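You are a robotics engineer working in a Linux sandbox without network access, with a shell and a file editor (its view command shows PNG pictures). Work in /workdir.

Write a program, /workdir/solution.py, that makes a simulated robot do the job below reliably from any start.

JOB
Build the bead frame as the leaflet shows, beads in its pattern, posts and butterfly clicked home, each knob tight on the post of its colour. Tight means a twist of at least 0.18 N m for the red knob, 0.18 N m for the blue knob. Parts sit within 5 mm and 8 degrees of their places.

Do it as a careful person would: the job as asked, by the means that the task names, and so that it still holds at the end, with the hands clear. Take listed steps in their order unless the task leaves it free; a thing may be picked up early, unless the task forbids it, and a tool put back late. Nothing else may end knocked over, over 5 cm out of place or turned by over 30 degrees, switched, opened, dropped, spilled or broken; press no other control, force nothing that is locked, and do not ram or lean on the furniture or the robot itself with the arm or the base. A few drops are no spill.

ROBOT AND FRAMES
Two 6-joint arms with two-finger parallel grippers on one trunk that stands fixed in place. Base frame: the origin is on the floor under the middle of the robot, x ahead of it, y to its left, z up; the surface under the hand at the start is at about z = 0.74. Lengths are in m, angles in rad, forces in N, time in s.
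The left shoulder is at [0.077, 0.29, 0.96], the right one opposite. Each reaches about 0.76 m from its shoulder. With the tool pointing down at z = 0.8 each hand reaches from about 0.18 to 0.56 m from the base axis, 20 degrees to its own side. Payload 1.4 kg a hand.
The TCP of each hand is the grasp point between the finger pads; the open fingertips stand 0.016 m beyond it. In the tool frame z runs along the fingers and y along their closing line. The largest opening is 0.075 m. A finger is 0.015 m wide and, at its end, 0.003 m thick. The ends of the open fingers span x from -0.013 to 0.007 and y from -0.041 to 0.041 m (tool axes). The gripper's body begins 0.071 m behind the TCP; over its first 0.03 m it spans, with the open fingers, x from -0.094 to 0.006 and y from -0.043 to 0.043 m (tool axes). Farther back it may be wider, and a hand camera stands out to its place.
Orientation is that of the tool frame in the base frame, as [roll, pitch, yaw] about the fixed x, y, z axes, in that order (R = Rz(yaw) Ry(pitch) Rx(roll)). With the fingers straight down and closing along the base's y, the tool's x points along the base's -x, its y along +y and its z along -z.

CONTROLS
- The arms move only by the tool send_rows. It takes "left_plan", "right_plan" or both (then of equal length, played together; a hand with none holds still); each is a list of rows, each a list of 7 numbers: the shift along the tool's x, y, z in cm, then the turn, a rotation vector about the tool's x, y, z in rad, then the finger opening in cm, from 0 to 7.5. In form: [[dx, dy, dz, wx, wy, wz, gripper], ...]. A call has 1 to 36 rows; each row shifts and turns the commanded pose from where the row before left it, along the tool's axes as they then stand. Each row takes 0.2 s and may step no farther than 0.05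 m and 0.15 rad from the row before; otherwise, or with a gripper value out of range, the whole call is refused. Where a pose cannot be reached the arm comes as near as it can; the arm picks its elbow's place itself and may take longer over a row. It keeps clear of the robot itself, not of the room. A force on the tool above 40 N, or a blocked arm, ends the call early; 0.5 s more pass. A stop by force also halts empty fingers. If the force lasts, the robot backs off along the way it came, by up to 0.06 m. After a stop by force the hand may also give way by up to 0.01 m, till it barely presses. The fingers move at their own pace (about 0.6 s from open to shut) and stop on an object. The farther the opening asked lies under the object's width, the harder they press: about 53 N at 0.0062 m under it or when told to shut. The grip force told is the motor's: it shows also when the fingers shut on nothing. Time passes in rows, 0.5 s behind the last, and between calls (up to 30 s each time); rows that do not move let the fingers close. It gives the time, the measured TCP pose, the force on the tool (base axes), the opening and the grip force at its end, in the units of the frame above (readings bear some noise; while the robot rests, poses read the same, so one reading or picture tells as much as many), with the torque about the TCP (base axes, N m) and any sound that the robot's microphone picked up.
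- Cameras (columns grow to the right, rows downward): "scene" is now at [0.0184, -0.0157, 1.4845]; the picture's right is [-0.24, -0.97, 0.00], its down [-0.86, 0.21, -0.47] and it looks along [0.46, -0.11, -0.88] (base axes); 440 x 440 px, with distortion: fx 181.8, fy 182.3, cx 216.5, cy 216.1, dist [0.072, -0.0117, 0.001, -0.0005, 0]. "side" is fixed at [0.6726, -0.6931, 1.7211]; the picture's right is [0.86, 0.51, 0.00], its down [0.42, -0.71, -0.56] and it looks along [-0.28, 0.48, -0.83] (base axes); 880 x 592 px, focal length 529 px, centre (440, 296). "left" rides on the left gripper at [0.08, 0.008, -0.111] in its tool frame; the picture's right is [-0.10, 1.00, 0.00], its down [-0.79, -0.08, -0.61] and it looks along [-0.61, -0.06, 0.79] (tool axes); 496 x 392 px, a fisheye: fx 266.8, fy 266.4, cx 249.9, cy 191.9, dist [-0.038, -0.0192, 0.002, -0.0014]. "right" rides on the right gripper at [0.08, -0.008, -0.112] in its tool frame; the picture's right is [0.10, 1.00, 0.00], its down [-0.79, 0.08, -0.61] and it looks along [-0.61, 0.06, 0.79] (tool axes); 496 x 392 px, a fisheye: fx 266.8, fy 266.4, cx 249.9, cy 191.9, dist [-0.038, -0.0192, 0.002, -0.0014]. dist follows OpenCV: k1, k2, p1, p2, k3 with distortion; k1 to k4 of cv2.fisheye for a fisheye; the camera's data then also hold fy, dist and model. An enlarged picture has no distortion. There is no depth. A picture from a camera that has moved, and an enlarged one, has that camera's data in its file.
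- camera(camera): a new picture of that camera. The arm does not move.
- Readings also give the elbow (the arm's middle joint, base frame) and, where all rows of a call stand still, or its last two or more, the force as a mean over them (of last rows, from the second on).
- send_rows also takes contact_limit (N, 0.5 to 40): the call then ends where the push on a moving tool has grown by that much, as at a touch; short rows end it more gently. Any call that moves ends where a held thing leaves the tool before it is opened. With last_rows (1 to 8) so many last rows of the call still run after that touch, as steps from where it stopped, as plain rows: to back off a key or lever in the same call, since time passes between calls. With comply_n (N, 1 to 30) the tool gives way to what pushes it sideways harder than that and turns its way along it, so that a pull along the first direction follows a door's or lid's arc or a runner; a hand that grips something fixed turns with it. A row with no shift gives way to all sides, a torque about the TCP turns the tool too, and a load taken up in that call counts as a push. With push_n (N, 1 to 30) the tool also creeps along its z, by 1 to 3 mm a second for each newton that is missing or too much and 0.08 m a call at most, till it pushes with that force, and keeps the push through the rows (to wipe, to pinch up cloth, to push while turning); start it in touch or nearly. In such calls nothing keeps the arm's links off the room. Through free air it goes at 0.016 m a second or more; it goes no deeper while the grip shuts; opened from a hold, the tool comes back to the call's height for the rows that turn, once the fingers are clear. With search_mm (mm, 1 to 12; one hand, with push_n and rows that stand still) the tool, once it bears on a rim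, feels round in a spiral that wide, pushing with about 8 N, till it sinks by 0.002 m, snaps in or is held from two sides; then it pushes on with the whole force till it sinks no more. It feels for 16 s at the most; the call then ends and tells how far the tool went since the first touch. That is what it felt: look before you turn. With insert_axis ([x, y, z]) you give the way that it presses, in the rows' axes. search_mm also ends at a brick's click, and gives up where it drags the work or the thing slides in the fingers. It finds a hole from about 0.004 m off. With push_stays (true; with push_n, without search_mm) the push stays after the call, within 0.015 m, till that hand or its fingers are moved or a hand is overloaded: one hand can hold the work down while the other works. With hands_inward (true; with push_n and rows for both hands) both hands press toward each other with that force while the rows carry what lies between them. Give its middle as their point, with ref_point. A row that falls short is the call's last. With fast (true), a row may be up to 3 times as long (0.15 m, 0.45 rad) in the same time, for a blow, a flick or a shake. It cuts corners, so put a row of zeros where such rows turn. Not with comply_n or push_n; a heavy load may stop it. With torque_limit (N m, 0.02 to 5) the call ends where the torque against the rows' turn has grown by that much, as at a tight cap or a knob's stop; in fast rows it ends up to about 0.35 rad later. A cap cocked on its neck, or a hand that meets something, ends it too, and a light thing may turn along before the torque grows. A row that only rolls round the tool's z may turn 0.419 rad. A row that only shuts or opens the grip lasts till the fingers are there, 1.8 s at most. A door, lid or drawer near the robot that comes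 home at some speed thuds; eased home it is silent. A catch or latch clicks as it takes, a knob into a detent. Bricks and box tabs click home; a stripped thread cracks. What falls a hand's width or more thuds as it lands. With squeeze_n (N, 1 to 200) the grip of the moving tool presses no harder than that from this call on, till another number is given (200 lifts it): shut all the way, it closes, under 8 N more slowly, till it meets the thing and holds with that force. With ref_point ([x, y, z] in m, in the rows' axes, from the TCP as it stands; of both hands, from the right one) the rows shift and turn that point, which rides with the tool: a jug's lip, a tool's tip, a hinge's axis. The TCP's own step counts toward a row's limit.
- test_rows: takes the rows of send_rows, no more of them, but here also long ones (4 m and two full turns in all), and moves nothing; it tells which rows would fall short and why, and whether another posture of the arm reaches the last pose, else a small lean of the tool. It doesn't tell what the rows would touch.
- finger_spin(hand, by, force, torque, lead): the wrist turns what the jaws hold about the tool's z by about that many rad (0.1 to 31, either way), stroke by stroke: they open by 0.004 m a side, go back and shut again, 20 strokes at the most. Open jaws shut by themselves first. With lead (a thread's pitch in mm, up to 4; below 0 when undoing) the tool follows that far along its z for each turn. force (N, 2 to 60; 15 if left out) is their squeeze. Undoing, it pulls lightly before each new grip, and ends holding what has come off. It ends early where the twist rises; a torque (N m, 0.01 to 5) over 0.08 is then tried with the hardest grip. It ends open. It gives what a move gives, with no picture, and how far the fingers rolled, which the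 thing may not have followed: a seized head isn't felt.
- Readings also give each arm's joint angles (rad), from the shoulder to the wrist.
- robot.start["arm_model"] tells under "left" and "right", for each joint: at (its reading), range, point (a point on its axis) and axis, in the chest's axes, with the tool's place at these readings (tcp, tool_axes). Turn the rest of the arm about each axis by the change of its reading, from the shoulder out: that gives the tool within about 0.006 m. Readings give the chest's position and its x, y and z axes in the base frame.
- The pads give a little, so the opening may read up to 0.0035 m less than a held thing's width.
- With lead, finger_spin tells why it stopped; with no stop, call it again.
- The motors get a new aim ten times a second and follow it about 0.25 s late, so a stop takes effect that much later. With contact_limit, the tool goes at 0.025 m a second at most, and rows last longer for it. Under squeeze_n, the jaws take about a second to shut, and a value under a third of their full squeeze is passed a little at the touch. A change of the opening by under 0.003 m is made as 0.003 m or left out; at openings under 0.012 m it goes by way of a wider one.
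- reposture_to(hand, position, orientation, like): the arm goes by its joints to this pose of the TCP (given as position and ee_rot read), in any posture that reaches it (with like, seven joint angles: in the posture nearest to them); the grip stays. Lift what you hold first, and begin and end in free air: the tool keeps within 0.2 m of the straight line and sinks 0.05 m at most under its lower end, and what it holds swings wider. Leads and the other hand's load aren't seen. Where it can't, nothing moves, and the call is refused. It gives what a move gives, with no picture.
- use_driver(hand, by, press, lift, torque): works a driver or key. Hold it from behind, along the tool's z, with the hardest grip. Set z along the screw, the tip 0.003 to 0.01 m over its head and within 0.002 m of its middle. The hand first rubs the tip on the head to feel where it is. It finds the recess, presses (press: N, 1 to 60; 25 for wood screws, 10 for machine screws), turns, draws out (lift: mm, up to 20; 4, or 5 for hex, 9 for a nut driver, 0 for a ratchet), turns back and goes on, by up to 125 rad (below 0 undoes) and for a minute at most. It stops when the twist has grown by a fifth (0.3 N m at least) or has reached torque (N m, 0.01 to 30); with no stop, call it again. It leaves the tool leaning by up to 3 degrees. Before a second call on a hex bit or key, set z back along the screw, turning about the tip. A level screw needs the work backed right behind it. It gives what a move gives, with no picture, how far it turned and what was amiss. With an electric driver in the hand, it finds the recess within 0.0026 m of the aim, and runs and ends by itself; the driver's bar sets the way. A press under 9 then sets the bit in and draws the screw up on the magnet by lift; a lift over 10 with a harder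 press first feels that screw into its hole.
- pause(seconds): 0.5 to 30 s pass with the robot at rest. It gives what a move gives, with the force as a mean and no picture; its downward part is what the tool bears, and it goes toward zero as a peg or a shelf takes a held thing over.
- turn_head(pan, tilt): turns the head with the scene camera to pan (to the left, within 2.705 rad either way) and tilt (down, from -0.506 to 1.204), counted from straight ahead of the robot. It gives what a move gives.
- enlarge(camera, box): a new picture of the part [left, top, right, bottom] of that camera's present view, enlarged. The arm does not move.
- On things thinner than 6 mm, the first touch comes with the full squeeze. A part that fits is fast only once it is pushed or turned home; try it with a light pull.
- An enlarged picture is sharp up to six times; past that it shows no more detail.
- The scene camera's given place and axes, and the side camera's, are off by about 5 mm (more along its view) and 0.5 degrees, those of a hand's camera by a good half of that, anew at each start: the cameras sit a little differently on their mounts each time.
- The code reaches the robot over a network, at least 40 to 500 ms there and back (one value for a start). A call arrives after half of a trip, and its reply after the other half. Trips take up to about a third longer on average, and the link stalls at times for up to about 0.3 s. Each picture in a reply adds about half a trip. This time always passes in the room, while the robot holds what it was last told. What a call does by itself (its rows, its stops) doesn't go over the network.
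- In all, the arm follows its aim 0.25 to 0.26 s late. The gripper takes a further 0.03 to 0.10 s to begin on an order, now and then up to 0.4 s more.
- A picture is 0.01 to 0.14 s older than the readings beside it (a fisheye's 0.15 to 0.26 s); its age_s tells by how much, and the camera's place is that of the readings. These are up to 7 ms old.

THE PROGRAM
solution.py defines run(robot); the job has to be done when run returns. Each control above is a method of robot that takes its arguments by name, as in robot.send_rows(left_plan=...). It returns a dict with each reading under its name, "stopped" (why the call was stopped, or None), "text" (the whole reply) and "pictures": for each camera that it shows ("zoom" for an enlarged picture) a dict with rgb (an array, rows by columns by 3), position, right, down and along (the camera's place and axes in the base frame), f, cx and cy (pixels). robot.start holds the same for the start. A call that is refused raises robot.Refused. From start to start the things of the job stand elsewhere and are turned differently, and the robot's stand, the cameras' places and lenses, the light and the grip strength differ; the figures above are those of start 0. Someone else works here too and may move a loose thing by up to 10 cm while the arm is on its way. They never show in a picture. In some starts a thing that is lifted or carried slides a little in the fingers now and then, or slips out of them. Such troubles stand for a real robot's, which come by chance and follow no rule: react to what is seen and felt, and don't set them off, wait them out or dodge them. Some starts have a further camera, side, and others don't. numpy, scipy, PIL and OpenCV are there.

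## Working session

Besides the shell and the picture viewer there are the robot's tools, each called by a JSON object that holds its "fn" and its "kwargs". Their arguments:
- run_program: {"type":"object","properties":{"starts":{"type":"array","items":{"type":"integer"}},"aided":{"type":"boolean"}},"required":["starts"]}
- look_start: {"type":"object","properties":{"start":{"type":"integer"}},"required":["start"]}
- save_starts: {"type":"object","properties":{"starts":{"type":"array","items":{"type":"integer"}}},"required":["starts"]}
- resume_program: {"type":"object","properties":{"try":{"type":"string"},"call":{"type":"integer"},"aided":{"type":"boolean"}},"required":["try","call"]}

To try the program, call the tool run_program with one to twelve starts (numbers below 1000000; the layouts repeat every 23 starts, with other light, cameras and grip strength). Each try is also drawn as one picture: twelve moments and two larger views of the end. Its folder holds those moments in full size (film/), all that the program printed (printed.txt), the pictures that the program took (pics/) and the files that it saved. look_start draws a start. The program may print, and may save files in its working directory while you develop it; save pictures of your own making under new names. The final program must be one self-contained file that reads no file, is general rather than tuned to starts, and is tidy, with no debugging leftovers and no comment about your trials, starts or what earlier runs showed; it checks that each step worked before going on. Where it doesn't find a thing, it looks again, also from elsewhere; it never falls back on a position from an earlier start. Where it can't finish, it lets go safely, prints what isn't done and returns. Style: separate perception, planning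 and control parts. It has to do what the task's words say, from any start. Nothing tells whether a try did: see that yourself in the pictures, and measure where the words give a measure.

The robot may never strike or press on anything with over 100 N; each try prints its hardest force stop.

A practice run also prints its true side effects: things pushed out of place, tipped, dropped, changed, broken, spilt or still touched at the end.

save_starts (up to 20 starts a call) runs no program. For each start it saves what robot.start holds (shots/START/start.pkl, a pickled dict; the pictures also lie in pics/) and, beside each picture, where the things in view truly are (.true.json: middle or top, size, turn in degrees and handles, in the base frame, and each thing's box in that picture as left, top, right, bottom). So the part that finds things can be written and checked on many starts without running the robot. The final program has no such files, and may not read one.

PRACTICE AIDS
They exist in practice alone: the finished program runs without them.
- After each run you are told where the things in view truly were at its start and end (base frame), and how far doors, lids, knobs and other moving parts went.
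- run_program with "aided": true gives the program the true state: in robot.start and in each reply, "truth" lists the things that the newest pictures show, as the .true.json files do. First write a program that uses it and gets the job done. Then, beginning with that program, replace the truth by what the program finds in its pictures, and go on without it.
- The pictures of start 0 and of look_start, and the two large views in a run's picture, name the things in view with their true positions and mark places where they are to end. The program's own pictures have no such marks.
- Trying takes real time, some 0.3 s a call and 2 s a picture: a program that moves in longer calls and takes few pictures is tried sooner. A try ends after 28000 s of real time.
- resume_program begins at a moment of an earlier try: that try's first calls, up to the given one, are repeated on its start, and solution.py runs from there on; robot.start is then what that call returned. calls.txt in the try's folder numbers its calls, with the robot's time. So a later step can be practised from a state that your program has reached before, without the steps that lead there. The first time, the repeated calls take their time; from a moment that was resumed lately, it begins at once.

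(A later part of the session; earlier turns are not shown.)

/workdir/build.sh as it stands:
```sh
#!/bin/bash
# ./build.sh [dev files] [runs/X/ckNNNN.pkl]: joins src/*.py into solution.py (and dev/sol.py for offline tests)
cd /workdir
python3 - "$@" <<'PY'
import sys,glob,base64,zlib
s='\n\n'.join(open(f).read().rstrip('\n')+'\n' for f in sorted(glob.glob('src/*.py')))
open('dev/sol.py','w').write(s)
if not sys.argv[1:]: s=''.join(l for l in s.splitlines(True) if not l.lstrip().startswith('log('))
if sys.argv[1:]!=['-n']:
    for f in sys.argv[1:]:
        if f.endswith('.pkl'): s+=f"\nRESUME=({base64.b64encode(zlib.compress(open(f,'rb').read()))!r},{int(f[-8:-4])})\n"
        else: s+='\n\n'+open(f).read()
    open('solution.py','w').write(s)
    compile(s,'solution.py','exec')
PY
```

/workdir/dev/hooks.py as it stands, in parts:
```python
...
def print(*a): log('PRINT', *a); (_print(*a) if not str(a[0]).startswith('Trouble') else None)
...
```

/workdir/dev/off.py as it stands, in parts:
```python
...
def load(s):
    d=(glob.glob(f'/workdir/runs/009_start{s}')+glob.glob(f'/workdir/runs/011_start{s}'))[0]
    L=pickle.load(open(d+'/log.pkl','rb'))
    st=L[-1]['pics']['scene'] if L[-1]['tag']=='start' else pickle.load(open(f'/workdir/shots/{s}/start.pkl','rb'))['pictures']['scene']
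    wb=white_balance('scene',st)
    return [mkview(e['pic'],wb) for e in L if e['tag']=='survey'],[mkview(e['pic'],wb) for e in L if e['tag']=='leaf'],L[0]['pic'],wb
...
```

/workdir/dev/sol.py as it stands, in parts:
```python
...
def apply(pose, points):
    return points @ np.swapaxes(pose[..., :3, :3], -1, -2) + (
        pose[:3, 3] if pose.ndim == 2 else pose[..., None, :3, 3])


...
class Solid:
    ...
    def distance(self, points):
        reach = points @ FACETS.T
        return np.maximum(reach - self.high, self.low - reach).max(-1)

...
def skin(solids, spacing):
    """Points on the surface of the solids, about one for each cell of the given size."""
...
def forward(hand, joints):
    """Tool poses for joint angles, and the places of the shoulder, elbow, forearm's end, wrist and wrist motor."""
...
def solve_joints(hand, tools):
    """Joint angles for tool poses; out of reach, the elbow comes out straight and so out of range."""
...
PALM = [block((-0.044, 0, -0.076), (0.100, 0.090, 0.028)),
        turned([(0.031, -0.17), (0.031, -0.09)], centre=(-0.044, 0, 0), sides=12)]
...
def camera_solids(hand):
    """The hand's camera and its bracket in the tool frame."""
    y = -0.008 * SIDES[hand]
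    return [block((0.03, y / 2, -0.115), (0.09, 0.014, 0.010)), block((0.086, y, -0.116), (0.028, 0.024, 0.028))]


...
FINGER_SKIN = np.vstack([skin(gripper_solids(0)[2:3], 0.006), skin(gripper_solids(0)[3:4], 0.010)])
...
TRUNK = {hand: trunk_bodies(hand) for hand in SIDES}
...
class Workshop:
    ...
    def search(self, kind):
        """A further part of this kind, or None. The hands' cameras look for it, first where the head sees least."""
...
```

```bash
cd /workdir && cat src/i_job.py
```

```text
# ======================================================================================
# The job.
# ======================================================================================

TWIST = 0.36                             # what a knob is tightened to: twice the twist asked for, as its reading is rough
BESIDE = 0.012                           # a part that has strayed so far on its way down has missed its place


class Aim:
    """A held part on its way down to its seat. The offset is what touches have taught."""

    def __init__(self, arm, base, step, seat):
        self.arm, self.base, self.step, self.seat, self.offset = arm, base, step, seat, np.zeros(3)

    def tool(self, height):
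        """The tool's pose that holds the part so far above its seat."""
        return frame(self.offset + Z * height) @ self.base.pose @ self.seat @ inverse(self.arm.load.pose)

    @property
    def miss(self):
        """From the seat to the part, at the end that goes in."""
        thing = self.arm.load.thing
        foot = thing.shape.centre * (1 - np.sign(self.seat[2, 2]))
        return apply(thing.pose, foot) - apply(self.base.pose @ self.seat, foot) - self.offset

    @property
    def wide(self):
        """The level miss, at the worse end of a long part."""
        turn_miss = difference(self.arm.pose, self.tool(0))[5]
        return np.linalg.norm(self.miss[:2]) + abs(turn_miss) * self.arm.load.thing.shape.corners[:, 0].max()

    @property
    def height(self):
        return self.miss[2]

    def learn(self, excess):
        """The part has touched while it seemed so much too high. Pictures leave most doubt along the line of sight."""
        sight = unit((self.arm.pose @ self.arm.model.mount)[:3, 3] - apply(self.base.pose @ self.seat, Z * 0))
        self.offset = np.clip(self.offset + sight * excess / max(sight[2], 0.4), -0.008, 0.008)


class Job(Workshop):
    def __init__(self, robot):
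        super().__init__(robot)
        self.steps, self.done, self.site, self.errands = [], 0, None, 3

    @property
    def mishaps(self):
        """Besides troubles and refusals: what a calculation raises when a picture gives it nothing to work on."""
        return Trouble, self.robot.Refused, ValueError, IndexError, np.linalg.LinAlgError, cv2.error

    def persist(self, action, *arguments, tries=6):
        """Does the action, recovering and beginning it again when it runs into trouble."""
        for attempt in range(tries):
            try:
                if attempt and self.base:
                    self.recover()
                return action(*arguments)
            except self.mishaps as trouble:
                log(traceback.format_exc() * (not isinstance(trouble, Trouble)))
                print(f"Trouble: {trouble}.")
        raise Trouble("the same step has failed again and again")

    def do(self):
        self.persist(self.survey, tries=3)
        self.steps = building_steps(self.pattern)
        self.persist(self.calibrate, 6)
        self.margin = 0.02
        self.persist(self.look_again)
        self.persist(self.set_up_base)
        self.persist(self.calibrate, 3)
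        for step in self.steps:
            self.persist(self.build, step)
            self.done += 1

    # ---- getting things ready ----

    def holder(self):
        return next((arm for arm in self.arms.values() if arm.load), None)

    def shift_thing(self, plan):
        if plan is None:
            raise Trouble("a thing that has to be moved is out of reach")
        self.put_down(self.take(plan), plan.end)

    def bring_nearer(self, loose, goal):
        """Moves one of the loose things to a place from which it is easier to bring to the goal."""
        for thing in loose:
            if plan := stopover(self.models, thing, self.others(thing), self.table, goal):
                return self.shift_thing(plan)
        if not any(self.draw_nearer(thing) for thing in loose if not in_stand(thing)):
            raise Trouble(f"no {loose[0].kind} is within reach")

    def far_things(self):
        """The parts that only a rod or a post in the hand can rake nearer."""
        return [thing for thing in self.things if thing.seat is None and not in_stand(thing) and self.errands
                and beyond_fingers(self.nearest_arm(thing.centre).model, thing, self.others(thing))]

    def run_errands(self, arm):
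        """Rakes such parts nearer while the hand has a tall part for it; only so many errands may go wrong."""
        for _ in range(3):
            far = [thing for thing in self.far_things() if self.nearest_arm(thing.centre) is arm]
            if not far:
                return
            self.errands -= 1
            self.check_load(arm)
            drawn = self.draw_nearer(far[0])
            self.errands += 1
            if not drawn:
                return

    def empty_hand(self):
        """Puts what is held on a free place of the table."""
        arm = self.holder()
        if arm:
            load = arm.load
            self.check_load(arm)
            pose = resting_place(self.models, arm.hand, load, self.others(load.thing), self.table)
            if pose is None:
                raise Trouble(f"there is no place to put the {load.thing.kind}")
            self.put_down(arm, pose)

    def clear_up_doubts(self):
        """From afar a small part looks much the same on any side, so a hand's camera has the last word."""
        for thing in [thing for thing in self.things if not thing.sure and thing.seat is None and thing.shape.radius < 0.05]:
            if not self.make_sure(thing):
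                self.things.remove(thing)

    def set_up_base(self):
        """Clears a place where both hands can work from above, and puts the base there."""
        self.empty_hand()
        for _ in range(4):
            self.clear_up_doubts()
            sites = building_sites(self.models, self.base, self.things, self.table)
            if not sites:
                break
            self.site, in_way = sites[0]
            if not in_way:
                return self.shift_thing(Planner(self.models, self.base, self.others(self.base)).transfer(Goal([self.site], 0.02)))
            for thing in in_way:
                goal = next(step for step in self.steps if step.kind == thing.kind).goal(self.site)
                self.shift_thing(stopover(self.models, thing, self.others(thing), self.table, goal, [Thing("base", self.site)]))
            self.look_again()
        raise Trouble("there is no room to build in")

    def fetch(self, step):
        """Gets a part for the step into a hand that can build it in."""
        goal, arm = step.goal(self.base.pose), self.holder()
        if arm and arm.load.thing.kind == step.kind and arm.load.failures < 3 and self.check_load(arm):
            if self.end_for(arm, goal) is not None:
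                return arm
        self.empty_hand()
        self.clear_up_doubts()
        if not self.loose(step.kind):
            self.look_again()
            self.clear_up_doubts()
        if not self.loose(step.kind):
            if not (found := self.search(step.kind)):
                raise Trouble(f"no {step.kind} is to be found")
            self.things.append(found)
        for _ in range(4):
            loose = sorted(self.loose(step.kind), key=lambda thing: reaches(self.models, thing.centre).min())
            plans = [plan for stick in loose if stick.shape.tall for thing in self.far_things() if (plan := errand(
                self.models, self.nearest_arm(thing.centre).hand, stick, thing, self.others(stick, thing), goal))]
            plans = plans or [plan for thing in loose if (plan := Planner(self.models, thing, self.others(thing)).transfer(goal))]
            if plans:
                return self.take(min(plans, key=lambda plan: plan.cost))
            self.bring_nearer(loose, goal)
        raise Trouble(f"no {step.kind} can be brought to its place")

    # ---- aiming ----

    def end_for(self, arm, goal):
        load = arm.load
        return Planner(self.models, load.thing, self.others(load.thing)).best_end(arm.hand, inverse(load.pose), load.width, goal)

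    def hover(self, arm, step):
        """Brings the load to above its place, and measures it and the frame."""
        for _ in range(2):
            end = self.end_for(arm, step.goal(self.base.pose))
            if end is None:
                raise Trouble(f"the {step.kind} sits too far askew in the hand")
            aim = Aim(arm, self.base, step, inverse(self.base.pose) @ end)
            self.travel(arm, arm.model.solve(self.showing(aim)))
            if self.size_up(aim) < 0.012:
                break
        return aim

    def showing(self, aim):
        arm, tool = aim.arm, aim.tool(aim.step.depth + HOVER + 0.016)
        if aim.step.kind == "rail":
            return tool
        return showing_pose(self.room(arm), tool, arm.load, self.others(arm.load.thing), self.base.pose[:3, 1],
                            self.cameras.pose("scene"))

    def size_up(self, aim):
        """Measures the load and the frame, and tells how far the load has moved in the fingers."""
        load, before = aim.arm.load, aim.arm.load.pose
        self.check_load(aim.arm)
        sighted = self.sight(aim)
        if (load.thing.kind in STAND_DEPTH or not sighted) and (also := self.head_views(load.thing)):
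            self.check_load(aim.arm, also=also)
        elif not sighted:
            raise Trouble("the frame is not where it was seen")
        return stray(load.thing.shape, load.pose, before)

    def sight(self, aim, just_seen=False):
        """Measures the frame under the load. The rail hides it from the hand's camera, so the head's looks at both."""
        if aim.step.kind == "rail":
            return self.check_frame("scene", just_seen) and self.watch_load(aim.arm)
        return self.check_frame(aim.arm.hand, just_seen)

    def align(self, aim):
        """Sinks to just above the first touch, looking and correcting on the way."""
        arm, rise = aim.arm, aim.step.depth + HOVER
        arm.creep(aim.tool(rise + 0.010), aim.tool(rise + 0.006))
        for extra in (0.002, 0.0, -0.001, -0.002):
            self.sight(aim, True)
            log('  miss', mm(np.r_[aim.miss, difference(arm.pose, aim.tool(0))[3:]]))
            if extra <= 0 and aim.wide < (0.0015 if aim.step.slide else 0.0008):
                break
            arm.creep(aim.tool(rise + extra))

    def aim_at_rod(self, aim):
        """A rod leans a little in its hole; this aims a bead at its top."""
        rod = min((thing for thing in self.things if thing.kind == "rod"),
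                  key=lambda thing: np.linalg.norm(thing.centre - (self.base.pose @ aim.seat)[:3, 3]))
        foot, top = sorted(apply(rod.pose, np.outer((0, ROD_LENGTH), Z)), key=lambda point: point[2])
        pose = self.examine(aim.arm.hand, rod, spread(rod.pose, [0.0003] * 3, (0.015, 0.015, 0.001), pivot=foot + Z * ROD_DEPTH / 2))
        if pose is not None:
            aim.offset = np.clip(apply(pose @ inverse(rod.pose), top) - top, -0.004, 0.004) * (1, 1, 0)

    # ---- building in ----

    def bear_down(self, aim, height, force=5):
        """Sinks with a light push till the part goes no farther or is at this height."""
        for _ in range(5):
            before = aim.height
            aim.arm.press(force, rows=int(np.clip((before - height) / 0.002, 4, 16)))
            log('  bear', mm(np.r_[aim.miss, 0, 0, 0]))
            if before - aim.height < 0.001 or aim.wide > BESIDE or aim.height < height + 0.002 and aim.step.slide:
                break

    def draw_out(self, aim):
        aim.arm.relax()
        aim.arm.glide(raised(aim.arm.pose, max(0.004, aim.step.depth + HOVER + 0.008 - aim.height)), step=0.008)

    def try_again(self, aim):
        """Lifts the load off and measures it anew; what touches have taught holds only if it has not moved."""
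        self.draw_out(aim)
        aim.arm.glide(self.showing(aim))
        if self.size_up(aim) > 0.002:
            aim.offset = np.zeros(3)

    def plug_in(self, aim):
        """Sets a part into its hole, or over its stud, as far as a light push takes it."""
        arm, step = aim.arm, aim.step
        inside = step.short + min(0.005, (step.depth - step.short) / 2)
        for attempt in range(4):
            self.align(aim)
            self.bear_down(aim, step.short - 0.002)
            touch = aim.height
            if touch > max(step.depth - 0.006, inside - 0.0008) and (attempt > 1 or not arm.load.thing.shape.tall):
                arm.press(8, 4)
                self.bear_down(aim, step.short - 0.002)
            if step.short + 0.003 < aim.height < step.depth - 0.006:
                self.bear_down(aim, step.short, 9)
            if aim.height < (step.depth - 0.009 if "post" in step.kind else inside) and aim.wide < BESIDE:
                return
            aim.learn(touch - step.depth + 0.0005)
            log('LEARNED', aim.offset * 1000)
            self.try_again(aim)
        raise Trouble(f"the {step.kind} does not go in")

    def thread_on(self, aim):
        """Puts a bead over its rod, and takes it down as far as the hand has room."""
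        arm, step, load = aim.arm, aim.step, aim.arm.load
        for _ in range(4):
            self.aim_at_rod(aim)
            self.align(aim)
            self.bear_down(aim, step.depth - 0.016)
            if aim.height > step.depth - 0.010:
                arm.press(6, 6)
                self.bear_down(aim, step.depth - 0.016)
            if aim.height < step.depth - 0.010 and aim.wide < BESIDE:
                break
            self.try_again(aim)
        else:
            raise Trouble(f"the {step.kind} does not go over the rod")
        planner = Planner(self.models, load.thing, self.others(load.thing))
        height = planner.descent(arm.hand, inverse(load.pose), load.width, self.base.pose @ aim.seat, step.goal(self.base.pose))[1]
        aim.offset = np.zeros(3)
        arm.glide(aim.tool(min(height, step.depth - 0.02) + 0.002), step=0.005, contact_limit=14)
        log('  release', mm(np.r_[aim.miss, 0, 0, 0]), height)

    def click_home(self, arm):
        """Pushes harder and harder till the part is heard to snap in; false if it is not, or if it gives way sideways."""
        start, snaps = arm.pose, arm.snaps
        for force in (9, 13, 17, 21, 25, 30):
            if arm.snaps > snaps or np.linalg.norm(difference(arm.pose, start)[:2]) > 0.008:
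                break
            arm.brace(force - 3)
            arm.press(force)
            log('  click', force, mm(difference(arm.pose, start)))
        arm.brace(0)
        arm.press(1)
        return arm.snaps > snaps

    def set_in(self, step):
        """Fetches a part and puts it in its place; a knob is left on the start of its thread, still in the fingers."""
        arm = self.fetch(step)
        if arm.load.thing.shape.tall:
            self.run_errands(arm)
        aim, snaps = self.hover(arm, step), arm.snaps
        try:
            (self.thread_on if step.slide else self.plug_in)(aim)
        except Trouble:
            arm.load.failures += 1
            if arm.width > arm.load.width - 0.008:
                self.draw_out(aim)
            raise
        down, step.part, arm.load = aim.height < 0.006, arm.load.thing, None
        step.part.seat = raised(aim.seat, step.short * step.kind.endswith("knob"))
        self.set_base(self.base.pose)
        if step.clicks:
            step.clicked = arm.snaps > snaps or down and self.click_home(arm)
            if not step.clicked:
                arm.relax()
        if not step.kind.endswith("knob"):
            self.let_go(arm)
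        return arm

    def press_home(self, step):
        """Takes hold afresh of a part that stands in its hole, and pushes it in."""
        part = step.part
        plan = Planner(self.models, part, self.others(part)).transfer(Goal([part.pose], 0.0, slant=step.slant))
        if plan is None:
            raise Trouble(f"there is no way to get hold of the {part.kind}")
        arm = self.grip(plan)
        step.clicked = self.click_home(arm)
        self.let_go(arm)
        if not step.clicked:
            part.failed_grasps.append(plan.grasp)
            raise Trouble(f"the {part.kind} has not clicked home")
        return arm

    def grip_knob(self, arm, knob):
        """Shuts the fingers on a knob on its stud, with the wrist wound back for a stroke."""
        arm.fingers(0.050)
        if not arm.at(knob):
            tools = about_knob(knob, np.arange(0, 360, 10) * DEG)
            tool = tools[np.argmax(arm.model.slack(arm.model.solve(tools)))]
            self.travel(arm, arm.model.solve(raised(tool, 0.03)))
            self.follow_knob(arm, knob)
            arm.creep(*between(arm.pose, stroke(arm.model, knob, arm.pose, 1)[0], 3))
        arm.glide(*stroke(arm.model, knob, arm.pose, 1)[::2], swing=0.14)
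        self.follow_knob(arm, knob)
        arm.creep(stroke(arm.model, knob, arm.pose, 1)[0])
        arm.fingers(0)

    def follow_knob(self, arm, knob):
        """Measures how far down the knob has come, and where it has taken the frame."""
        pose = self.examine(arm.hand, knob, spread(knob.pose, [0.003] * 3, (0.006, 0.006, 0.3), pivot=knob.centre))
        if pose is None:
            raise Trouble(f"the {knob.kind} is not to be seen on its stud")
        knob.seat = flat(*knob.seat[:2, 3], heading(inverse(self.base.pose) @ pose), pose[2, 3] - self.base.pose[2, 3])
        self.set_base(shift(*(pose - knob.pose)[:2, 3]) @ self.base.pose)

    def tighten(self, arm, tools, drag):
        """Turns through a stroke in small steps; true as soon as the twist has got high enough."""
        twists = [0.0]
        for tool in tools[1:]:
            twists.append(arm.glide(tool, swing=0.14)[arm.hand + "_moment"][2] - drag)
            if np.mean(twists[-2:]) > TWIST:
                break
        log('  twists', np.round(twists, 2))
        return np.mean(twists[-2:]) > TWIST

    def screw_tight(self, arm, step):
        """Turns the knob down in long strokes, and from near its seat on in small steps till it is tight."""
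        knob, drags, resists = step.part, [0.08], False
        for number in range(24):
            if number or not arm.at(knob):
                self.grip_knob(arm, knob)
            height, tools = knob.seat[2, 3] - step.seat[2, 3], stroke(arm.model, knob, arm.pose, -1)[::2]
            log('  stroke', round(height * 1000, 2), resists, drags[-1])
            if height > 0.0035 and not resists:
                push = {"push_n": 3} if height > step.short - 0.002 else {}
                reply = arm.glide(*tools, swing=0.14, torque_limit=0.4, **push)
                drags.append(reply[arm.hand + "_moment"][2])
                resists = bool(reply["stopped"]) or drags[-1] > 0.28
            elif self.tighten(arm, tools, np.clip(np.median(drags), 0.04, 0.15)):
                arm.fingers(0.050)
                self.back_away(arm, 0.03)
                knob.seat = frame(step.seat[:3, 3], knob.seat[:3, :3])
                return
            else:
                resists = False
        raise Trouble(f"the {knob.kind} does not get tight")

    def reclaim(self, step):
        """After a mishap with a part that was let go in its place: it counts as loose again if it turns up elsewhere."""
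        step.setbacks += 1
        strays = find_kind(self.view_from_above(), step.kind, 1, self.things, self.table, fallen=True)
        found = next((thing for thing in strays if self.make_sure(thing)), None) or step.setbacks == 2 and self.search(step.kind)
        if found:
            self.things = self.others(step.part) + [found]
            step.part, step.clicked, step.setbacks = None, False, 0

    def build(self, step):
        """Does one step of the leaflet, or what is left of it after a mishap."""
        if step.part:
            self.reclaim(step)
        elif step is self.steps[0] and stray(self.base.shape, self.base.pose, self.site) > 0.03:
            self.set_up_base()
        arm = self.nearest_arm(step.part.centre) if step.part else self.set_in(step)
        if step.kind.endswith("knob"):
            self.screw_tight(arm, step)
        if step.clicks and not step.clicked:
            arm = self.press_home(step)
        self.inspect(arm, step)

    def inspect(self, arm, step):
        """Looks whether the part, now let go, sits in its place."""
        part = step.part
        for _ in self.viewpoints(arm, part, 3):
            if self.check_frame(arm.hand) and self.find_again(arm, part):
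                off = part.centre - apply(self.base.pose @ step.seat, part.shape.centre)
                log('RESULT', part.kind, mm(np.r_[off, 0, 0, 0]))
                self.set_base(self.base.pose)
                sight = unit(part.centre - self.cameras.pose(arm.hand)[:3, 3])
                if np.linalg.norm(off - 0.5 * sight * (off @ sight)) < 0.005:
                    return
        raise Trouble(f"the {part.kind} is not in its place")

    def wind_up(self):
        """Leaves the hands empty and clear, and says what is left to do."""
        for action in [self.empty_hand] + [functools.partial(self.park, arm) for arm in self.arms.values()]:
            try:
                action()
            except self.mishaps as trouble:
                print(f"Trouble: {trouble}.")
        left = [step.kind for step in self.steps[self.done:]] if self.steps else ["everything"]
        print("Not built in: " + ", ".join(left) + "." if left else "The bead frame is built.")


def run(robot):
    job = Job(robot)
    try:
        job.do()
    except Trouble as trouble:
        print(f"Giving up: {trouble}.")
    job.wind_up()
```

```bash
cd /workdir && ./build.sh -n dev/hooks.py && cat > dev/t50.py <<'EOF'
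import pickle, re, numpy as np
from sol import *
out = pickle.load(open('../runs/044_start145/rows.pkl', 'rb'))
print(len(out))
rows=[]
for hand, tools, opening, text in out:
    m = re.search(r'\(row (\d+): ([^;]*);', text)
    finger = FINGER_SKIN + Y * opening / 2
    groups = dict(finger=np.vstack([finger, finger*(1,-1,1)]), palm=skin(PALM[:1],0.005), motor=skin(PALM[1:],0.005), brk=skin(camera_solids(hand)[:1],0.005), cam=skin(camera_solids(hand)[1:],0.005))
    blk = TRUNK[hand][0][1]
    def dist(tool):
        d={k: blk.distance(apply(tool, p)).min() for k,p in groups.items()}
        _, pts = forward(hand, solve_joints(hand, tool))
        for k,p in zip(('elbow','end','wrist','wmotor'), pts[1:]): d[k]=blk.distance(p[None])[0]-0.03
        return d
    if m:
        k=int(m.group(1)); why=m.group(2)
        if 'body' not in why: print('other', why); continue
        t=tools[min(k-1,len(tools)-1)]
        d=dist(t); key=min(d,key=d.get)
        p=apply(t, groups[key]) if key in groups else None
        near=p[np.argmin(blk.distance(p))] if p is not None else 0
        rows.append((d[key], key, hand, k, t[:3,3].round(3), np.round(near,3), {a:round(b*1000) for a,b in d.items()}))
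    else:
        d=dist(tools[-1]); key=min(d,key=d.get)
        rows.append((d[key], 'FREE '+key, hand, len(tools), tools[-1][:3,3].round(3), 0, {}))
for r in sorted(rows,key=lambda r:(r[1],r[0])): print(round(r[0]*1000), *r[1:6])
EOF
cd dev && PYTHONPATH=.:$PYTHONPATH OMP_NUM_THREADS=1 python3 t50.py | awk '{print}' | cut -c1-110 | awk 'NR==1 || NR%2==0'
```

```text
Traceback (most recent call last):
  File "<stdin>", line 8, in <module>
FileNotFoundError: [Errno 2] No such file or directory: '-n'
python3.13: can't open file '/workdir/dev/t50.py': [Errno 2] No such file or directory
```

```bash
cd /workdir && cat build.sh; cat dev/hooks.py; cat dev/ed.py
```

```text
#!/bin/bash
# ./build.sh [dev files] [runs/X/ckNNNN.pkl]: joins src/*.py into solution.py (and dev/sol.py for offline tests)
cd /workdir
python3 - "$@" <<'PY'
import sys,glob,base64,zlib
s='\n\n'.join(open(f).read().rstrip('\n')+'\n' for f in sorted(glob.glob('src/*.py')))
open('dev/sol.py','w').write(s)
if not sys.argv[1:]: s=''.join(l for l in s.splitlines(True) if not l.lstrip().startswith('log('))
if sys.argv[1:]!=['-n']:
    for f in sys.argv[1:]:
        if f.endswith('.pkl'): s+=f"\nRESUME=({base64.b64encode(zlib.compress(open(f,'rb').read()))!r},{int(f[-8:-4])})\n"
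        else: s+='\n\n'+open(f).read()
    open('solution.py','w').write(s)
    compile(s,'solution.py','exec')
PY
# ---------------- dev hooks (not part of the final program) ----------------
import pickle, time, traceback, base64, zlib
from PIL import Image
np.set_printoptions(precision=4, suppress=True, linewidth=200)
LOGF = open('log.txt', 'w'); CALLS = [0, 0.0]; VIEWS = []
def log(*a):
    if a == ('',): return
    LOGF.write(f'[{CALLS[0]} {CALLS[1]:.0f}s] ' + ' '.join(str(x) for x in a) + '\n'); LOGF.flush()
def mm(d): return '(' + ' '.join(f'{v*1000:.1f}' for v in d[:3]) + ' | ' + ' '.join(f'{v/DEG:.1f}' for v in d[3:]) + ')'
class Spy:
    def __init__(s, r): s.__dict__['r'] = r
    def __getattr__(s, n):
        f = getattr(s.r, n)
        if n in ('start', 'Refused'): return f
        def g(**k):
            r = f(**k); CALLS[0] += 1; CALLS[1] = r.get('t', CALLS[1])
            if 'truth' in r: watch(r['truth'])
            extra = [l for l in r['text'].split('\n') if l and not l.startswith(('left', 'right', 't:', 'chest', 'head', 'stops so far'))]
            opts = {a: b for a, b in k.items() if not a.endswith('_plan') and a != 'insert_axis'}
            if n not in ('enlarge', 'camera', 'turn_head') and (extra or r['stopped']):
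                h = k.get('hand') or ('left' if 'left_plan' in k else 'right')
                log('  call', n, h, opts, 'F', r.get(h + '_ft_force'), 'w', r.get(h + '_width'), ' / '.join(extra)[:420])
            return r
        return g
_fit = fit_outline; QUIET = [False]
def overlay(view, solids, poses):
    im = np.ascontiguousarray(np.clip(view.rgb, 0, 255).astype(np.uint8))
    for pose, col in poses:
        for s in solids:
            if view.local(apply(pose, s.corners))[:, 2].min() > 0.01:
                cv2.polylines(im, [np.round(np.clip(view.silhouette(pose, s), -3000, 3000) * 8).astype(np.int32)], True, col, 1, cv2.LINE_AA, 3)
    return im
def kind_of(solids):
    return next((k for k, s in SHAPES.items() if solids[0] is s.solids[0]), '?')
def keep(view, tag, **k):
    VIEWS.append(dict(tag=tag, rgb=np.clip(view.raw, 0, 255).astype(np.uint8), focal=view.focal, middle=view.middle, pose=view.pose, **k))
    pickle.dump(VIEWS, open('views.pkl', 'wb'))
_vinit = View.__init__
def vinit(s, rgb, *a, **k): _vinit(s, rgb, *a, **k); s.raw = rgb
View.__init__ = vinit
def traced(cls, *names):
    for n in names:
        def wrap(f, n=n):
            def g(s, *a, **k):
                log(n, *[getattr(x, 'kind', getattr(x, 'hand', '')) for x in a]); return f(s, *a, **k)
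            return g
        setattr(cls, n, wrap(getattr(cls, n)))
def checkpoint(w, tag=''):
    class P(pickle.Pickler):
        def persistent_id(s, o):
            if isinstance(o, Spy): return 'robot'
            if isinstance(o, Shape): return next(k for k, v in SHAPES.items() if v is o)
            if isinstance(o, type) and o.__name__ in globals(): return 'class ' + o.__name__
    import io
    for l in w.cameras.lenses.values(): l['rgb'] = np.zeros(l['rgb'].shape[:2] + (0,), np.uint8)
    f = io.BytesIO(); P(f, 2).dump(w); open(f'ck{CALLS[0]:04d}.pkl', 'wb').write(f.getvalue()); log('CHECKPOINT', tag)
def restore(robot, blob, call):
    import io
    class U(pickle.Unpickler):
        def persistent_load(s, k): return robot if k == 'robot' else globals()[k[6:]] if k.startswith('class ') else SHAPES[k]
    CALLS[0] = call
    return U(io.BytesIO(zlib.decompress(base64.b64decode(blob)))).load()
def snap(w, name, points, pad, tag):
    v = w.cameras.look(name, points, pad); Image.fromarray(np.clip(v.raw, 0, 255).astype(np.uint8)).save(f's{CALLS[0]:04d}_{tag}.jpg', quality=90); return v
_locate = locate
def locate(views, solids, pose, doubt, others=(), turns=(0,)):
    f = _locate(views, solids, pose, doubt, others, turns); k = kind_of(solids)
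    log('  fit', k, len(views), mm(difference(f.pose, pose)), f'sup {f.support:.2f} mer {f.merit:.2f} n {f.seen:.0f}')
    pics(f'f{CALLS[0]:04d}_{k.replace(" ", "")}.jpg', [overlay(v, solids, [(pose, (255, 0, 255)), (f.pose, (0, 255, 255))]) for v in views])
    return f
def pics(name, ims):
    h = max(i.shape[0] for i in ims); Image.fromarray(np.hstack([np.pad(i, ((0, h - i.shape[0]), (0, 0), (0, 0))) for i in ims])).save(name, quality=85)
RESUME = None
TRACEF = open('trace.txt', 'w'); _finish = Arm.finish
def finish(s, reply, options):
    r = read_pose(reply, s.hand)
    TRACEF.write(f"[{CALLS[0]}] {s.hand} at {r[:3,3].round(4)} read-cmd {mm(difference(r, s.command))} trim {mm(s.trim)} F {reply[s.hand+'_ft_force']} M {reply[s.hand+'_moment']} w {reply[s.hand+'_width']} {'PUSH' if 'push_n' in options else ''} {'STOP' if reply['stopped'] else ''}\n"); TRACEF.flush()
    return _finish(s, reply, options)
Arm.finish = finish
_refine = Workshop.refine
def refine(s, name, solids, pose, others, doubt, start, otherwise=None, also=()):
    views = s.cameras.close_ups(name, [(start, solid) for solid in solids], others); views = views and [*views, *also]
    f = views and fit_outline(views, solids, pose, doubt, others, 8.0, start); k = kind_of(solids)
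    if f:
        log('  refine', k, len(views), mm(difference(f.pose, start)), f'sup {f.support:.2f} mer {f.merit:.2f} n {f.seen:.0f} z {f.pose[2,3]:.4f}')
        pics(f'r{CALLS[0]:04d}_{k.replace(" ", "")}.jpg', [overlay(v, solids, [(f.pose, (0, 255, 255))]) for v in views])
    return f.pose if f and f.support > 0.55 else otherwise
Workshop.refine = refine
def side_snap(w, points, tag, pad=0.0):
    if not hasattr(side_snap, 'p'): side_snap.p = w.robot.camera(camera='side')['pictures']['side']
    p = side_snap.p; v = View(p['rgb'], p['f'], (p['cx'], p['cy']), given_pose(p)); px = v.pixels(points)
    c = (px.min(0)+px.max(0))/2; h = max(np.ptp(px, axis=0).max()/2, 40)
    z = w.robot.enlarge(camera='side', box=[int(x) for x in (*c-h, *c+h)])['pictures']['zoom']
    Image.fromarray(z['rgb']).save(f's{CALLS[0]:04d}_{tag}.jpg', quality=92)
TRUTH = {}
def watch(things):
    for name in {t['name'] for t in things}:
        for t in (t for t in things if t['name'] == name):
            c = np.array(t['centre']); known = TRUTH.setdefault(name, [])
            if not any(np.linalg.norm(c - k) < 0.004 for k in known):
                known.append(c)
                if CALLS[0] > 30: log('    truth', name, t['centre'], 'yaw', t.get('yaw'), 'tilt', t.get('tilt'))
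_measure = Workshop.measure; LOOKS = []; _look = Cameras.look
def look(s, *a, **k):
    v = _look(s, *a, **k); v.call = CALLS[0]; LOOKS[:] = [v]; return v
Cameras.look = look
DUMP = open('fits.pkl', 'wb')
def plain(bodies): return [(p, (s.corners.astype(np.float32), s.colour)) for p, s in bodies]
_locate2 = locate
def locate(views, solids, pose, doubt, others=(), turns=(0,)):
    f = _locate2(views, solids, pose, doubt, others, turns)
    if hasattr(views[0], 'call'):
        corners = apply(pose, np.vstack([s.bounds for s in solids]))
        near = [b for b in others if any(v.near([b], corners, 60) for v in views)]
        pickle.dump(dict(kind=kind_of(solids), views=[(v.call, v.focal, v.middle, v.pose, plain(v.blinds)) for v in views], solids=None if kind_of(solids) != 'base' or len(solids) == 3 else plain([(0, s) for s in solids]),
                         pose=pose, doubt=doubt, others=plain(near), turns=turns, fit=f.pose, merit=f.merit, support=f.support), DUMP); DUMP.flush()
    return f
_print = print
def print(*a): log('PRINT', *a); (_print(*a) if not str(a[0]).startswith('Trouble') else None)
_cal = Workshop.calibrate
def calibrate(s, count):
    _cal(s, count); log('  calibrated', len(s.cameras.calibration.sightings), *[(h, (m.errors[:6] / DEG).round(1).tolist(), (m.shift * 1000).round().tolist()) for h, m in s.models.items()])
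    if count == 3: checkpoint(s, 'ready')
Workshop.calibrate = calibrate
_build = Job.build
def build(s, step):
    log('BUILD', s.done, step.kind); _build(s, step); s.done += 1; checkpoint(s, 'built %d' % s.done); s.done -= 1
Job.build = build
traced(Workshop, 'take', 'draw_nearer', 'put_down', 'recover', 'look_again', 'calibrate')
traced(Job, 'hover', 'set_up_base', 'empty_hand', 'press_home', 'reclaim')
traced(Workshop, 'make_sure', 'search')
_la = Workshop.look_again
def look_again(s):
    old = list(s.things); _la(s)
    log('  gone', [(t.kind, t.centre.round(3).tolist()) for t in old if t not in s.things], 'new', [(t.kind, t.centre.round(3).tolist(), round(lean(t.pose) / DEG), round(t.merit, 2)) for t in s.things if t not in old],
        'missing', [k for k, n in KIT.items() if sum(t.kind == k for t in s.things) < n], 'base', s.base.pose[:2, 3], round(heading(s.base.pose) / DEG, 1))
    top = LAST_TOP[0]; im = np.ascontiguousarray(np.clip(top.rgb, 0, 255).astype(np.uint8))
    for b in bodies_of(s.things): cv2.polylines(im, [np.round(np.clip(top.silhouette(*b), -3000, 3000) * 8).astype(np.int32)], True, (0, 255, 255), 1, cv2.LINE_AA, 3)
    Image.fromarray(im).save(f't{CALLS[0]:04d}_top.jpg', quality=88)
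Workshop.look_again = look_again
LAST_TOP = [None]; _top_view = top_view
def top_view(*a, **k): LAST_TOP[0] = _top_view(*a, **k); return LAST_TOP[0]
_take = Workshop.take
def take(s, plan):
    t = plan.thing.pose @ plan.grasp
    log('  plan', plan.hand, plan.thing.kind, plan.thing.centre.round(3), 'slant', round(np.arccos(-t[2, 2]) / DEG), 'cost', round(plan.cost, 1), 'to', plan.end[:3, 3].round(3)); return _take(s, plan)
Workshop.take = take
_run = run
def run(robot):
    t0 = time.time()
    try:
        if RESUME:
            job = restore(Spy(robot), *RESUME)
            job.__dict__.setdefault('site', job.base.pose)
            if 'patch' in globals(): patch(job)
            try:
                for step in job.steps[job.done:]:
                    job.persist(job.build, step); job.done += 1
            except Trouble as trouble: print('Giving up', trouble)
            job.wind_up()
        else: _run(Spy(robot))
    except Exception:
        log(traceback.format_exc()); _print(traceback.format_exc()[-400:])
    log('real', round(time.time() - t0), 'cpu', round(time.process_time()))
def sub(f,a,b,n=1):
    s=open(f).read(); assert s.count(a)>=1,(f,a); open(f,'w').write(s.replace(a,b,n))
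def between(f,a,b,new):
    s=open(f).read(); i=s.index(a); j=s.index(b,i) if b else len(s); open(f,'w').write(s[:i]+new+s[j:])
A,B,C,D,E,P,G,H,J=['/workdir/src/'+n+'.py' for n in 'a_geometry b_parts c_robot d_vision e_survey f_planning g_control h_workshop i_job'.split()]
```

```bash
cd /workdir && ./build.sh -n && cat > dev/t50.py <<'EOF'
import pickle, re, numpy as np
from sol import *
out = pickle.load(open('../runs/044_start145/rows.pkl', 'rb'))
print(len(out))
rows=[]
for hand, tools, opening, text in out:
    m = re.search(r'\(row (\d+): ([^;]*);', text)
    finger = FINGER_SKIN + Y * opening / 2
    groups = dict(finger=np.vstack([finger, finger*(1,-1,1)]), palm=skin(PALM[:1],0.005), motor=skin(PALM[1:],0.005), brk=skin(camera_solids(hand)[:1],0.005), cam=skin(camera_solids(hand)[1:],0.005))
    blk = TRUNK[hand][0][1]
    def dist(tool):
        d={k: blk.distance(apply(tool, p)).min() for k,p in groups.items()}
        _, pts = forward(hand, solve_joints(hand, tool))
        for k,p in zip(('elbow','end','wrist','wmotor'), pts[1:]): d[k]=blk.distance(p[None])[0]-0.03
        return d
    if m:
        k=int(m.group(1)); why=m.group(2)
        if 'body' not in why: print('other', why); continue
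        t=tools[min(k-1,len(tools)-1)]
        d=dist(t); key=min(d,key=d.get)
        p=apply(t, groups[key]) if key in groups else None
        near=p[np.argmin(blk.distance(p))] if p is not None else 0
        rows.append((d[key], key, hand, k, t[:3,3].round(3), np.round(near,3), {a:round(b*1000) for a,b in d.items()}))
    else:
        d=dist(tools[-1]); key=min(d,key=d.get)
        rows.append((d[key], 'FREE '+key, hand, len(tools), tools[-1][:3,3].round(3), 0, {}))
for r in sorted(rows,key=lambda r:(r[1],r[0])): print(round(r[0]*1000), *r[1:6])
EOF
cd dev && PYTHONPATH=.:$PYTHONPATH OMP_NUM_THREADS=1 python3 t50.py | awk '{print}' | cut -c1-110 | awk 'NR==1 || NR%2==0'
```

```text
220
other joint 6 at its end (1 is at the shoulder)
29 FREE brk left 23 [0.226 0.405 0.807] 0
-22 FREE cam left 25 [0.212 0.261 0.757] 0
-14 FREE cam right 25 [ 0.212 -0.443  0.795] 0
-13 FREE cam left 22 [0.233 0.246 0.78 ] 0
-9 FREE cam left 23 [0.226 0.196 0.795] 0
-7 FREE cam left 33 [0.156 0.557 0.824] 0
-3 FREE cam left 35 [0.142 0.473 0.757] 0
0 FREE cam right 35 [ 0.142 -0.506  0.801] 0
1 FREE cam left 26 [0.205 0.118 0.826] 0
6 FREE cam right 35 [ 0.142 -0.56   0.819] 0
8 FREE cam right 24 [ 0.219 -0.205  0.817] 0
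11 FREE cam right 35 [ 0.142 -0.525  0.77 ] 0
20 FREE cam left 23 [0.226 0.315 0.75 ] 0
21 FREE cam right 22 [ 0.233 -0.121  0.808] 0
23 FREE cam right 35 [ 0.142 -0.525  0.815] 0
27 FREE cam left 23 [0.226 0.296 0.788] 0
38 FREE cam left 35 [0.142 0.504 0.789] 0
43 FREE cam left 35 [0.142 0.545 0.809] 0
45 FREE cam left 35 [0.142 0.588 0.759] 0
50 FREE cam left 35 [0.142 0.506 0.816] 0
58 FREE cam right 33 [ 0.156 -0.529  0.769] 0
75 FREE cam right 35 [ 0.142 -0.598  0.819] 0
78 FREE cam left 35 [0.142 0.618 0.763] 0
85 FREE cam right 35 [ 0.142 -0.565  0.803] 0
93 FREE cam left 35 [0.142 0.59  0.761] 0
100 FREE cam right 35 [ 0.142 -0.606  0.758] 0
110 FREE cam right 35 [ 0.142 -0.604  0.826] 0
128 FREE cam left 35 [0.142 0.579 0.817] 0
11 FREE finger left 24 [0.219 0.416 0.821] 0
26 FREE finger left 28 [0.191 0.368 0.807] 0
31 FREE finger left 35 [0.142 0.465 0.801] 0
36 FREE finger right 35 [ 0.142 -0.476  0.803] 0
38 FREE finger left 22 [0.233 0.311 0.774] 0
67 FREE finger left 35 [0.142 0.548 0.798] 0
79 FREE finger right 35 [ 0.142 -0.562  0.755] 0
94 FREE finger left 35 [0.142 0.618 0.779] 0
103 FREE finger left 35 [0.142 0.572 0.817] 0
9 FREE palm left 31 [0.17  0.42  0.817] 0
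23 FREE palm right 29 [ 0.184 -0.437  0.827] 0
33 FREE palm right 23 [ 0.226 -0.248  0.827] 0
35 FREE palm right 23 [ 0.226 -0.477  0.818] 0
43 FREE palm right 23 [ 0.226 -0.496  0.779] 0
50 FREE palm left 22 [0.233 0.207 0.786] 0
56 FREE palm left 35 [0.142 0.563 0.756] 0
72 FREE palm right 27 [ 0.198 -0.564  0.809] 0
83 FREE palm left 35 [0.142 0.561 0.789] 0
-35 cam left 26 [0.205 0.026 0.806] [ 0.083 -0.029  0.86 ]
-25 cam right 30 [ 0.177 -0.016  0.827] [ 0.046 -0.06   0.87 ]
-20 cam right 27 [0.198 0.09  0.813] [0.07  0.113 0.875]
-19 cam left 31 [0.17  0.237 0.758] [0.131 0.222 0.876]
-15 cam right 26 [ 0.205 -0.012  0.766] [0.135 0.028 0.88 ]
-11 cam right 32 [ 0.163 -0.335  0.76 ] [ 0.137 -0.37   0.884]
-10 cam right 33 [ 0.156 -0.099  0.76 ] [ 0.14  -0.093  0.885]
-9 cam right 26 [ 0.205 -0.227  0.776] [ 0.14  -0.283  0.886]
-7 cam right 20 [ 0.247 -0.156  0.753] [ 0.143 -0.168  0.879]
-6 cam right 33 [0.156 0.009 0.772] [ 0.116 -0.016  0.889]
-3 cam left 31 [0.17  0.132 0.78 ] [0.114 0.152 0.892]
-1 cam right 21 [0.24  0.098 0.8  ] [ 0.149 -0.023  0.862]
-1 cam right 29 [ 0.184 -0.226  0.768] [ 0.149 -0.228  0.894]
0 cam right 30 [0.177 0.015 0.796] [ 0.128 -0.046  0.895]
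2 cam right 14 [ 0.289 -0.04   0.765] [0.152 0.031 0.824]
3 cam right 16 [ 0.275 -0.041  0.766] [0.153 0.039 0.843]
4 cam right 16 [ 0.275 -0.135  0.761] [ 0.154 -0.178  0.863]
5 cam right 15 [ 0.282 -0.15   0.771] [ 0.155 -0.06   0.826]
6 cam left 25 [0.212 0.055 0.783] [0.156 0.143 0.881]
9 cam right 32 [ 0.163 -0.344  0.779] [ 0.153 -0.351  0.904]
11 cam left 32 [0.163 0.212 0.786] [0.136 0.239 0.906]
15 cam left 35 [0.142 0.453 0.783] [0.13  0.436 0.906]
-19 finger right 21 [0.24  0.073 0.824] [0.128 0.069 0.876]
-10 finger left 23 [ 0.226 -0.006  0.828] [ 0.136 -0.047  0.885]
0 finger right 26 [0.205 0.08  0.823] [0.15  0.092 0.888]
6 finger right 25 [ 0.212 -0.136  0.813] [ 0.156 -0.125  0.877]
8 finger left 26 [0.205 0.133 0.815] [0.158 0.123 0.872]
10 finger right 31 [ 0.17  -0.172  0.793] [ 0.16 -0.13  0.83]
10 finger right 33 [ 0.156 -0.43   0.802] [ 0.16  -0.421  0.824]
11 finger left 22 [ 0.233 -0.067  0.784] [ 0.161 -0.089  0.882]
11 finger left 19 [0.254 0.019 0.752] [ 0.161 -0.009  0.829]
13 finger left 20 [0.247 0.17  0.755] [0.163 0.153 0.844]
13 finger left 33 [0.156 0.449 0.795] [0.163 0.43  0.82 ]
13 finger right 21 [ 0.24  -0.131  0.753] [ 0.163 -0.056  0.821]
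14 finger left 22 [0.233 0.063 0.814] [ 0.164 -0.029  0.861]
15 finger left 18 [0.261 0.147 0.77 ] [0.165 0.101 0.834]
16 finger right 34 [ 0.149 -0.462  0.798] [ 0.166 -0.431  0.823]
17 finger right 27 [ 0.198 -0.364  0.798] [ 0.167 -0.415  0.844]
17 finger right 22 [ 0.233 -0.126  0.795] [ 0.167 -0.133  0.849]
17 finger left 31 [0.17  0.475 0.781] [0.167 0.424 0.825]
18 finger left 26 [0.205 0.034 0.752] [0.167 0.034 0.817]
20 finger left 29 [ 0.184 -0.016  0.825] [ 0.17  -0.008  0.818]
21 finger right 23 [ 0.226 -0.418  0.751] [ 0.163 -0.428  0.808]
22 finger left 28 [0.191 0.431 0.811] [0.172 0.405 0.818]
4 palm right 30 [ 0.177 -0.101  0.825] [ 0.154 -0.139  0.888]
7 palm left 15 [0.282 0.066 0.812] [0.157 0.015 0.837]
9 palm left 26 [0.205 0.005 0.821] [0.159 0.021 0.898]
13 palm right 17 [ 0.268 -0.179  0.799] [ 0.163 -0.093  0.825]
15 palm right 27 [ 0.198 -0.152  0.82 ] [ 0.165 -0.111  0.876]
16 palm right 27 [ 0.198 -0.09   0.824] [ 0.166 -0.046  0.879]
19 palm right 24 [ 0.219 -0.113  0.804] [ 0.169 -0.103  0.891]
19 palm right 24 [ 0.219 -0.084  0.816] [ 0.169 -0.07   0.903]
20 palm right 24 [ 0.219 -0.059  0.814] [ 0.17  -0.003  0.903]
21 palm left 17 [0.268 0.042 0.806] [ 0.171 -0.042  0.856]
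21 palm left 24 [0.219 0.051 0.78 ] [ 0.171 -0.029  0.857]
21 palm right 23 [0.226 0.004 0.785] [0.171 0.071 0.87 ]
22 palm right 23 [0.226 0.027 0.786] [ 0.172 -0.011  0.863]
24 palm left 23 [0.226 0.1   0.766] [0.174 0.089 0.852]
25 palm right 24 [ 0.219 -0.117  0.783] [ 0.175 -0.025  0.847]
25 palm left 32 [0.163 0.495 0.778] [0.171 0.439 0.84 ]
25 palm right 21 [ 0.24  -0.111  0.783] [ 0.175 -0.024  0.837]
26 palm right 33 [ 0.156 -0.455  0.755] [ 0.176 -0.411  0.815]
28 palm left 21 [0.24  0.407 0.763] [0.177 0.437 0.833]
```

```bash
cd /workdir && cat > dev/t50.py <<'EOF'
import pickle, re, numpy as np
from sol import *
from scipy.optimize import minimize
out = pickle.load(open('../runs/044_start145/rows.pkl', 'rb'))
D=[]
for hand, tools, opening, text in out:
    m = re.search(r'\(row (\d+): ([^;]*); short by ([\d.]+)', text)
    if m and 'body' not in m.group(2): continue
    finger = FINGER_SKIN + Y * opening / 2
    pts=np.vstack([finger, finger*(1,-1,1), skin(PALM,0.008)])
    blk = TRUNK[hand][0][1]
    if m:
        k=int(m.group(1)); t=tools[min(k-1,len(tools)-1)].copy(); t[0,3]+=float(m.group(3))
        D.append((1,hand,t,opening,blk.distance(apply(t,pts)).min()))
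    else: D.append((0,hand,tools[-1],opening,blk.distance(apply(tools[-1],pts)).min()))
d=np.array([x[4] for x in D if x[0]]); print('blocked', np.percentile(d*1000,[0,10,25,50,75,90,97,100]).round())
print('free', sorted(round(x[4]*1000) for x in D if not x[0])[:15])
for x in sorted([x for x in D if x[0]],key=lambda x:-x[4])[:14]:
    t=x[2]; _,p=forward(x[1],solve_joints(x[1],t)); print(round(x[4]*1000), x[1], x[3], t[:3,3].round(3), t[:3,2].round(2), t[:3,0].round(2), np.round(p[3],3), solve_joints(x[1],t).round(2))
# capsule model: segments in tool frame
def gapto(t,seg,r):
    return TRUNK['left'][0][1].distance(apply(t,seg)).min()-r
def model(p,t):
    seg1=np.linspace((p[0],0,p[1]),(p[0],0,p[2]),8)
    seg2=np.linspace((p[4],0,p[5]),(p[6],0,p[7]),8)
    return min(gapto(t,seg1,p[3]),gapto(t,seg2,p[8]))
def cost(p): return sum(abs(model(p,x[2])) if x[0] else max(0,-model(p,x[2])) for x in D)
best=None
for s in range(3):
    p0=np.array([-0.044,-0.16,-0.07,0.06,-0.02,-0.05,0,0,0.035])+np.random.default_rng(s).normal(size=9)*0.01
    r=minimize(cost,p0,method='Powell',options=dict(maxfev=1500))
    e=np.array([model(r.x,x[2]) for x in D if x[0]])
    print(r.x.round(3), round(r.fun,3), np.percentile(e*1000,[0,5,25,50,75,95,100]).round())
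EOF
cd dev && PYTHONPATH=.:$PYTHONPATH OMP_NUM_THREADS=1 timeout 500 python3 t50.py
```

```text
blocked [-18.  11.  18.  22.  28.  33.  77.  94.]
free [9, 11, 11, 14, 19, 23, 23, 23, 23, 25, 26, 28, 28, 31, 31]
94 left 0.02 [ 0.289 -0.013  0.777] [ 0.28 -0.21 -0.94] [-0.91  0.26 -0.33] [0.282 0.011 0.947] [0.91 0.53 2.03 0.24 1.66 0.59]
89 right 0.05 [ 0.282 -0.135  0.761] [ 0.23  0.08 -0.97] [-0.9  -0.37 -0.24] [ 0.284 -0.132  0.933] [0.64 0.36 2.38 0.17 1.65 0.25]
84 left 0.02 [ 0.295 -0.02   0.764] [ 0.4  -0.01 -0.92] [-0.81  0.47 -0.36] [ 0.264 -0.039  0.932] [1.03 0.68 1.83 0.4  1.91 0.49]
78 right 0.05 [ 0.297 -0.04   0.765] [ 0.43 -0.31 -0.85] [-0.71  0.47 -0.53] [ 0.257 -0.01   0.93 ] [0.97 0.6  1.97 0.59 2.12 1.58]
76 right 0.02 [ 0.253 -0.156  0.753] [ 0.07 -0.14 -0.99] [-0.94 -0.34 -0.01] [ 0.283 -0.117  0.918] [0.69 0.48 2.27 0.44 1.72 0.34]
75 right 0.02 [ 0.283 -0.041  0.766] [ 0.28 -0.32 -0.9 ] [-0.73  0.54 -0.42] [ 0.268 -0.012  0.935] [0.95 0.62 1.91 0.71 2.   1.63]
69 right 0.02 [0.256 0.001 0.757] [ 0.12 -0.09 -0.99] [-0.88 -0.46 -0.07] [0.274 0.037 0.924] [1.   0.75 1.72 0.68 1.73 0.53]
64 right 0.05 [ 0.286 -0.15   0.771] [ 0.41 -0.34 -0.85] [-0.59  0.61 -0.53] [ 0.243 -0.121  0.935] [0.77 0.31 2.43 0.32 2.13 1.54]
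48 left 0.02 [ 0.267 -0.017  0.783] [ 0.37 -0.39 -0.84] [-0.58  0.62 -0.54] [0.231 0.02  0.947] [ 1.02  0.41  2.27 -0.09  1.68  0.17]
40 right 0.05 [0.243 0.067 0.786] [ 0.13  0.43 -0.89] [-0.64 -0.65 -0.41] [0.25  0.025 0.952] [1.04 0.54 2.   0.15 1.47 0.23]
37 right 0.02 [0.25  0.098 0.8  ] [ 0.26  0.43 -0.86] [-0.54 -0.67 -0.5 ] [0.231 0.056 0.965] [1.12 0.55 1.92 0.14 1.62 0.2 ]
34 left 0.02 [0.266 0.41  0.777] [ 0.29 -0.45 -0.85] [ 0.62 -0.59  0.52] [0.191 0.51  0.895] [-1.01  0.51  2.39  0.51  1.07  1.26]
34 left 0.02 [0.192 0.378 0.775] [-0.39 -0.37 -0.84] [-0.66 -0.52  0.54] [0.286 0.462 0.892] [-0.62  0.67  2.15  0.89  1.5   0.04]
33 left 0.02 [0.247 0.407 0.763] [-0.18 -0.18 -0.97] [ 0.65 -0.76  0.02] [0.248 0.47  0.923] [-0.73  0.42  2.35  0.63  1.56  1.54]
[-0.036 -0.224  0.154  0.077 -0.127 -0.021 -0.107  0.017  0.027] 1.335 [-43. -21.  -5.   1.   9.  24.  49.]
[-0.035 -0.929 -0.04   0.08  -0.097 -0.204 -0.002  1.054  0.054] 1.238 [-33. -20.  -9.   1.   5.  23.  45.]
[-0.045  4.981 -0.048  0.083  0.255 -1.188 -0.028  0.     0.066] 0.963 [-31. -19.  -6.   1.   6.  10.  16.]
```

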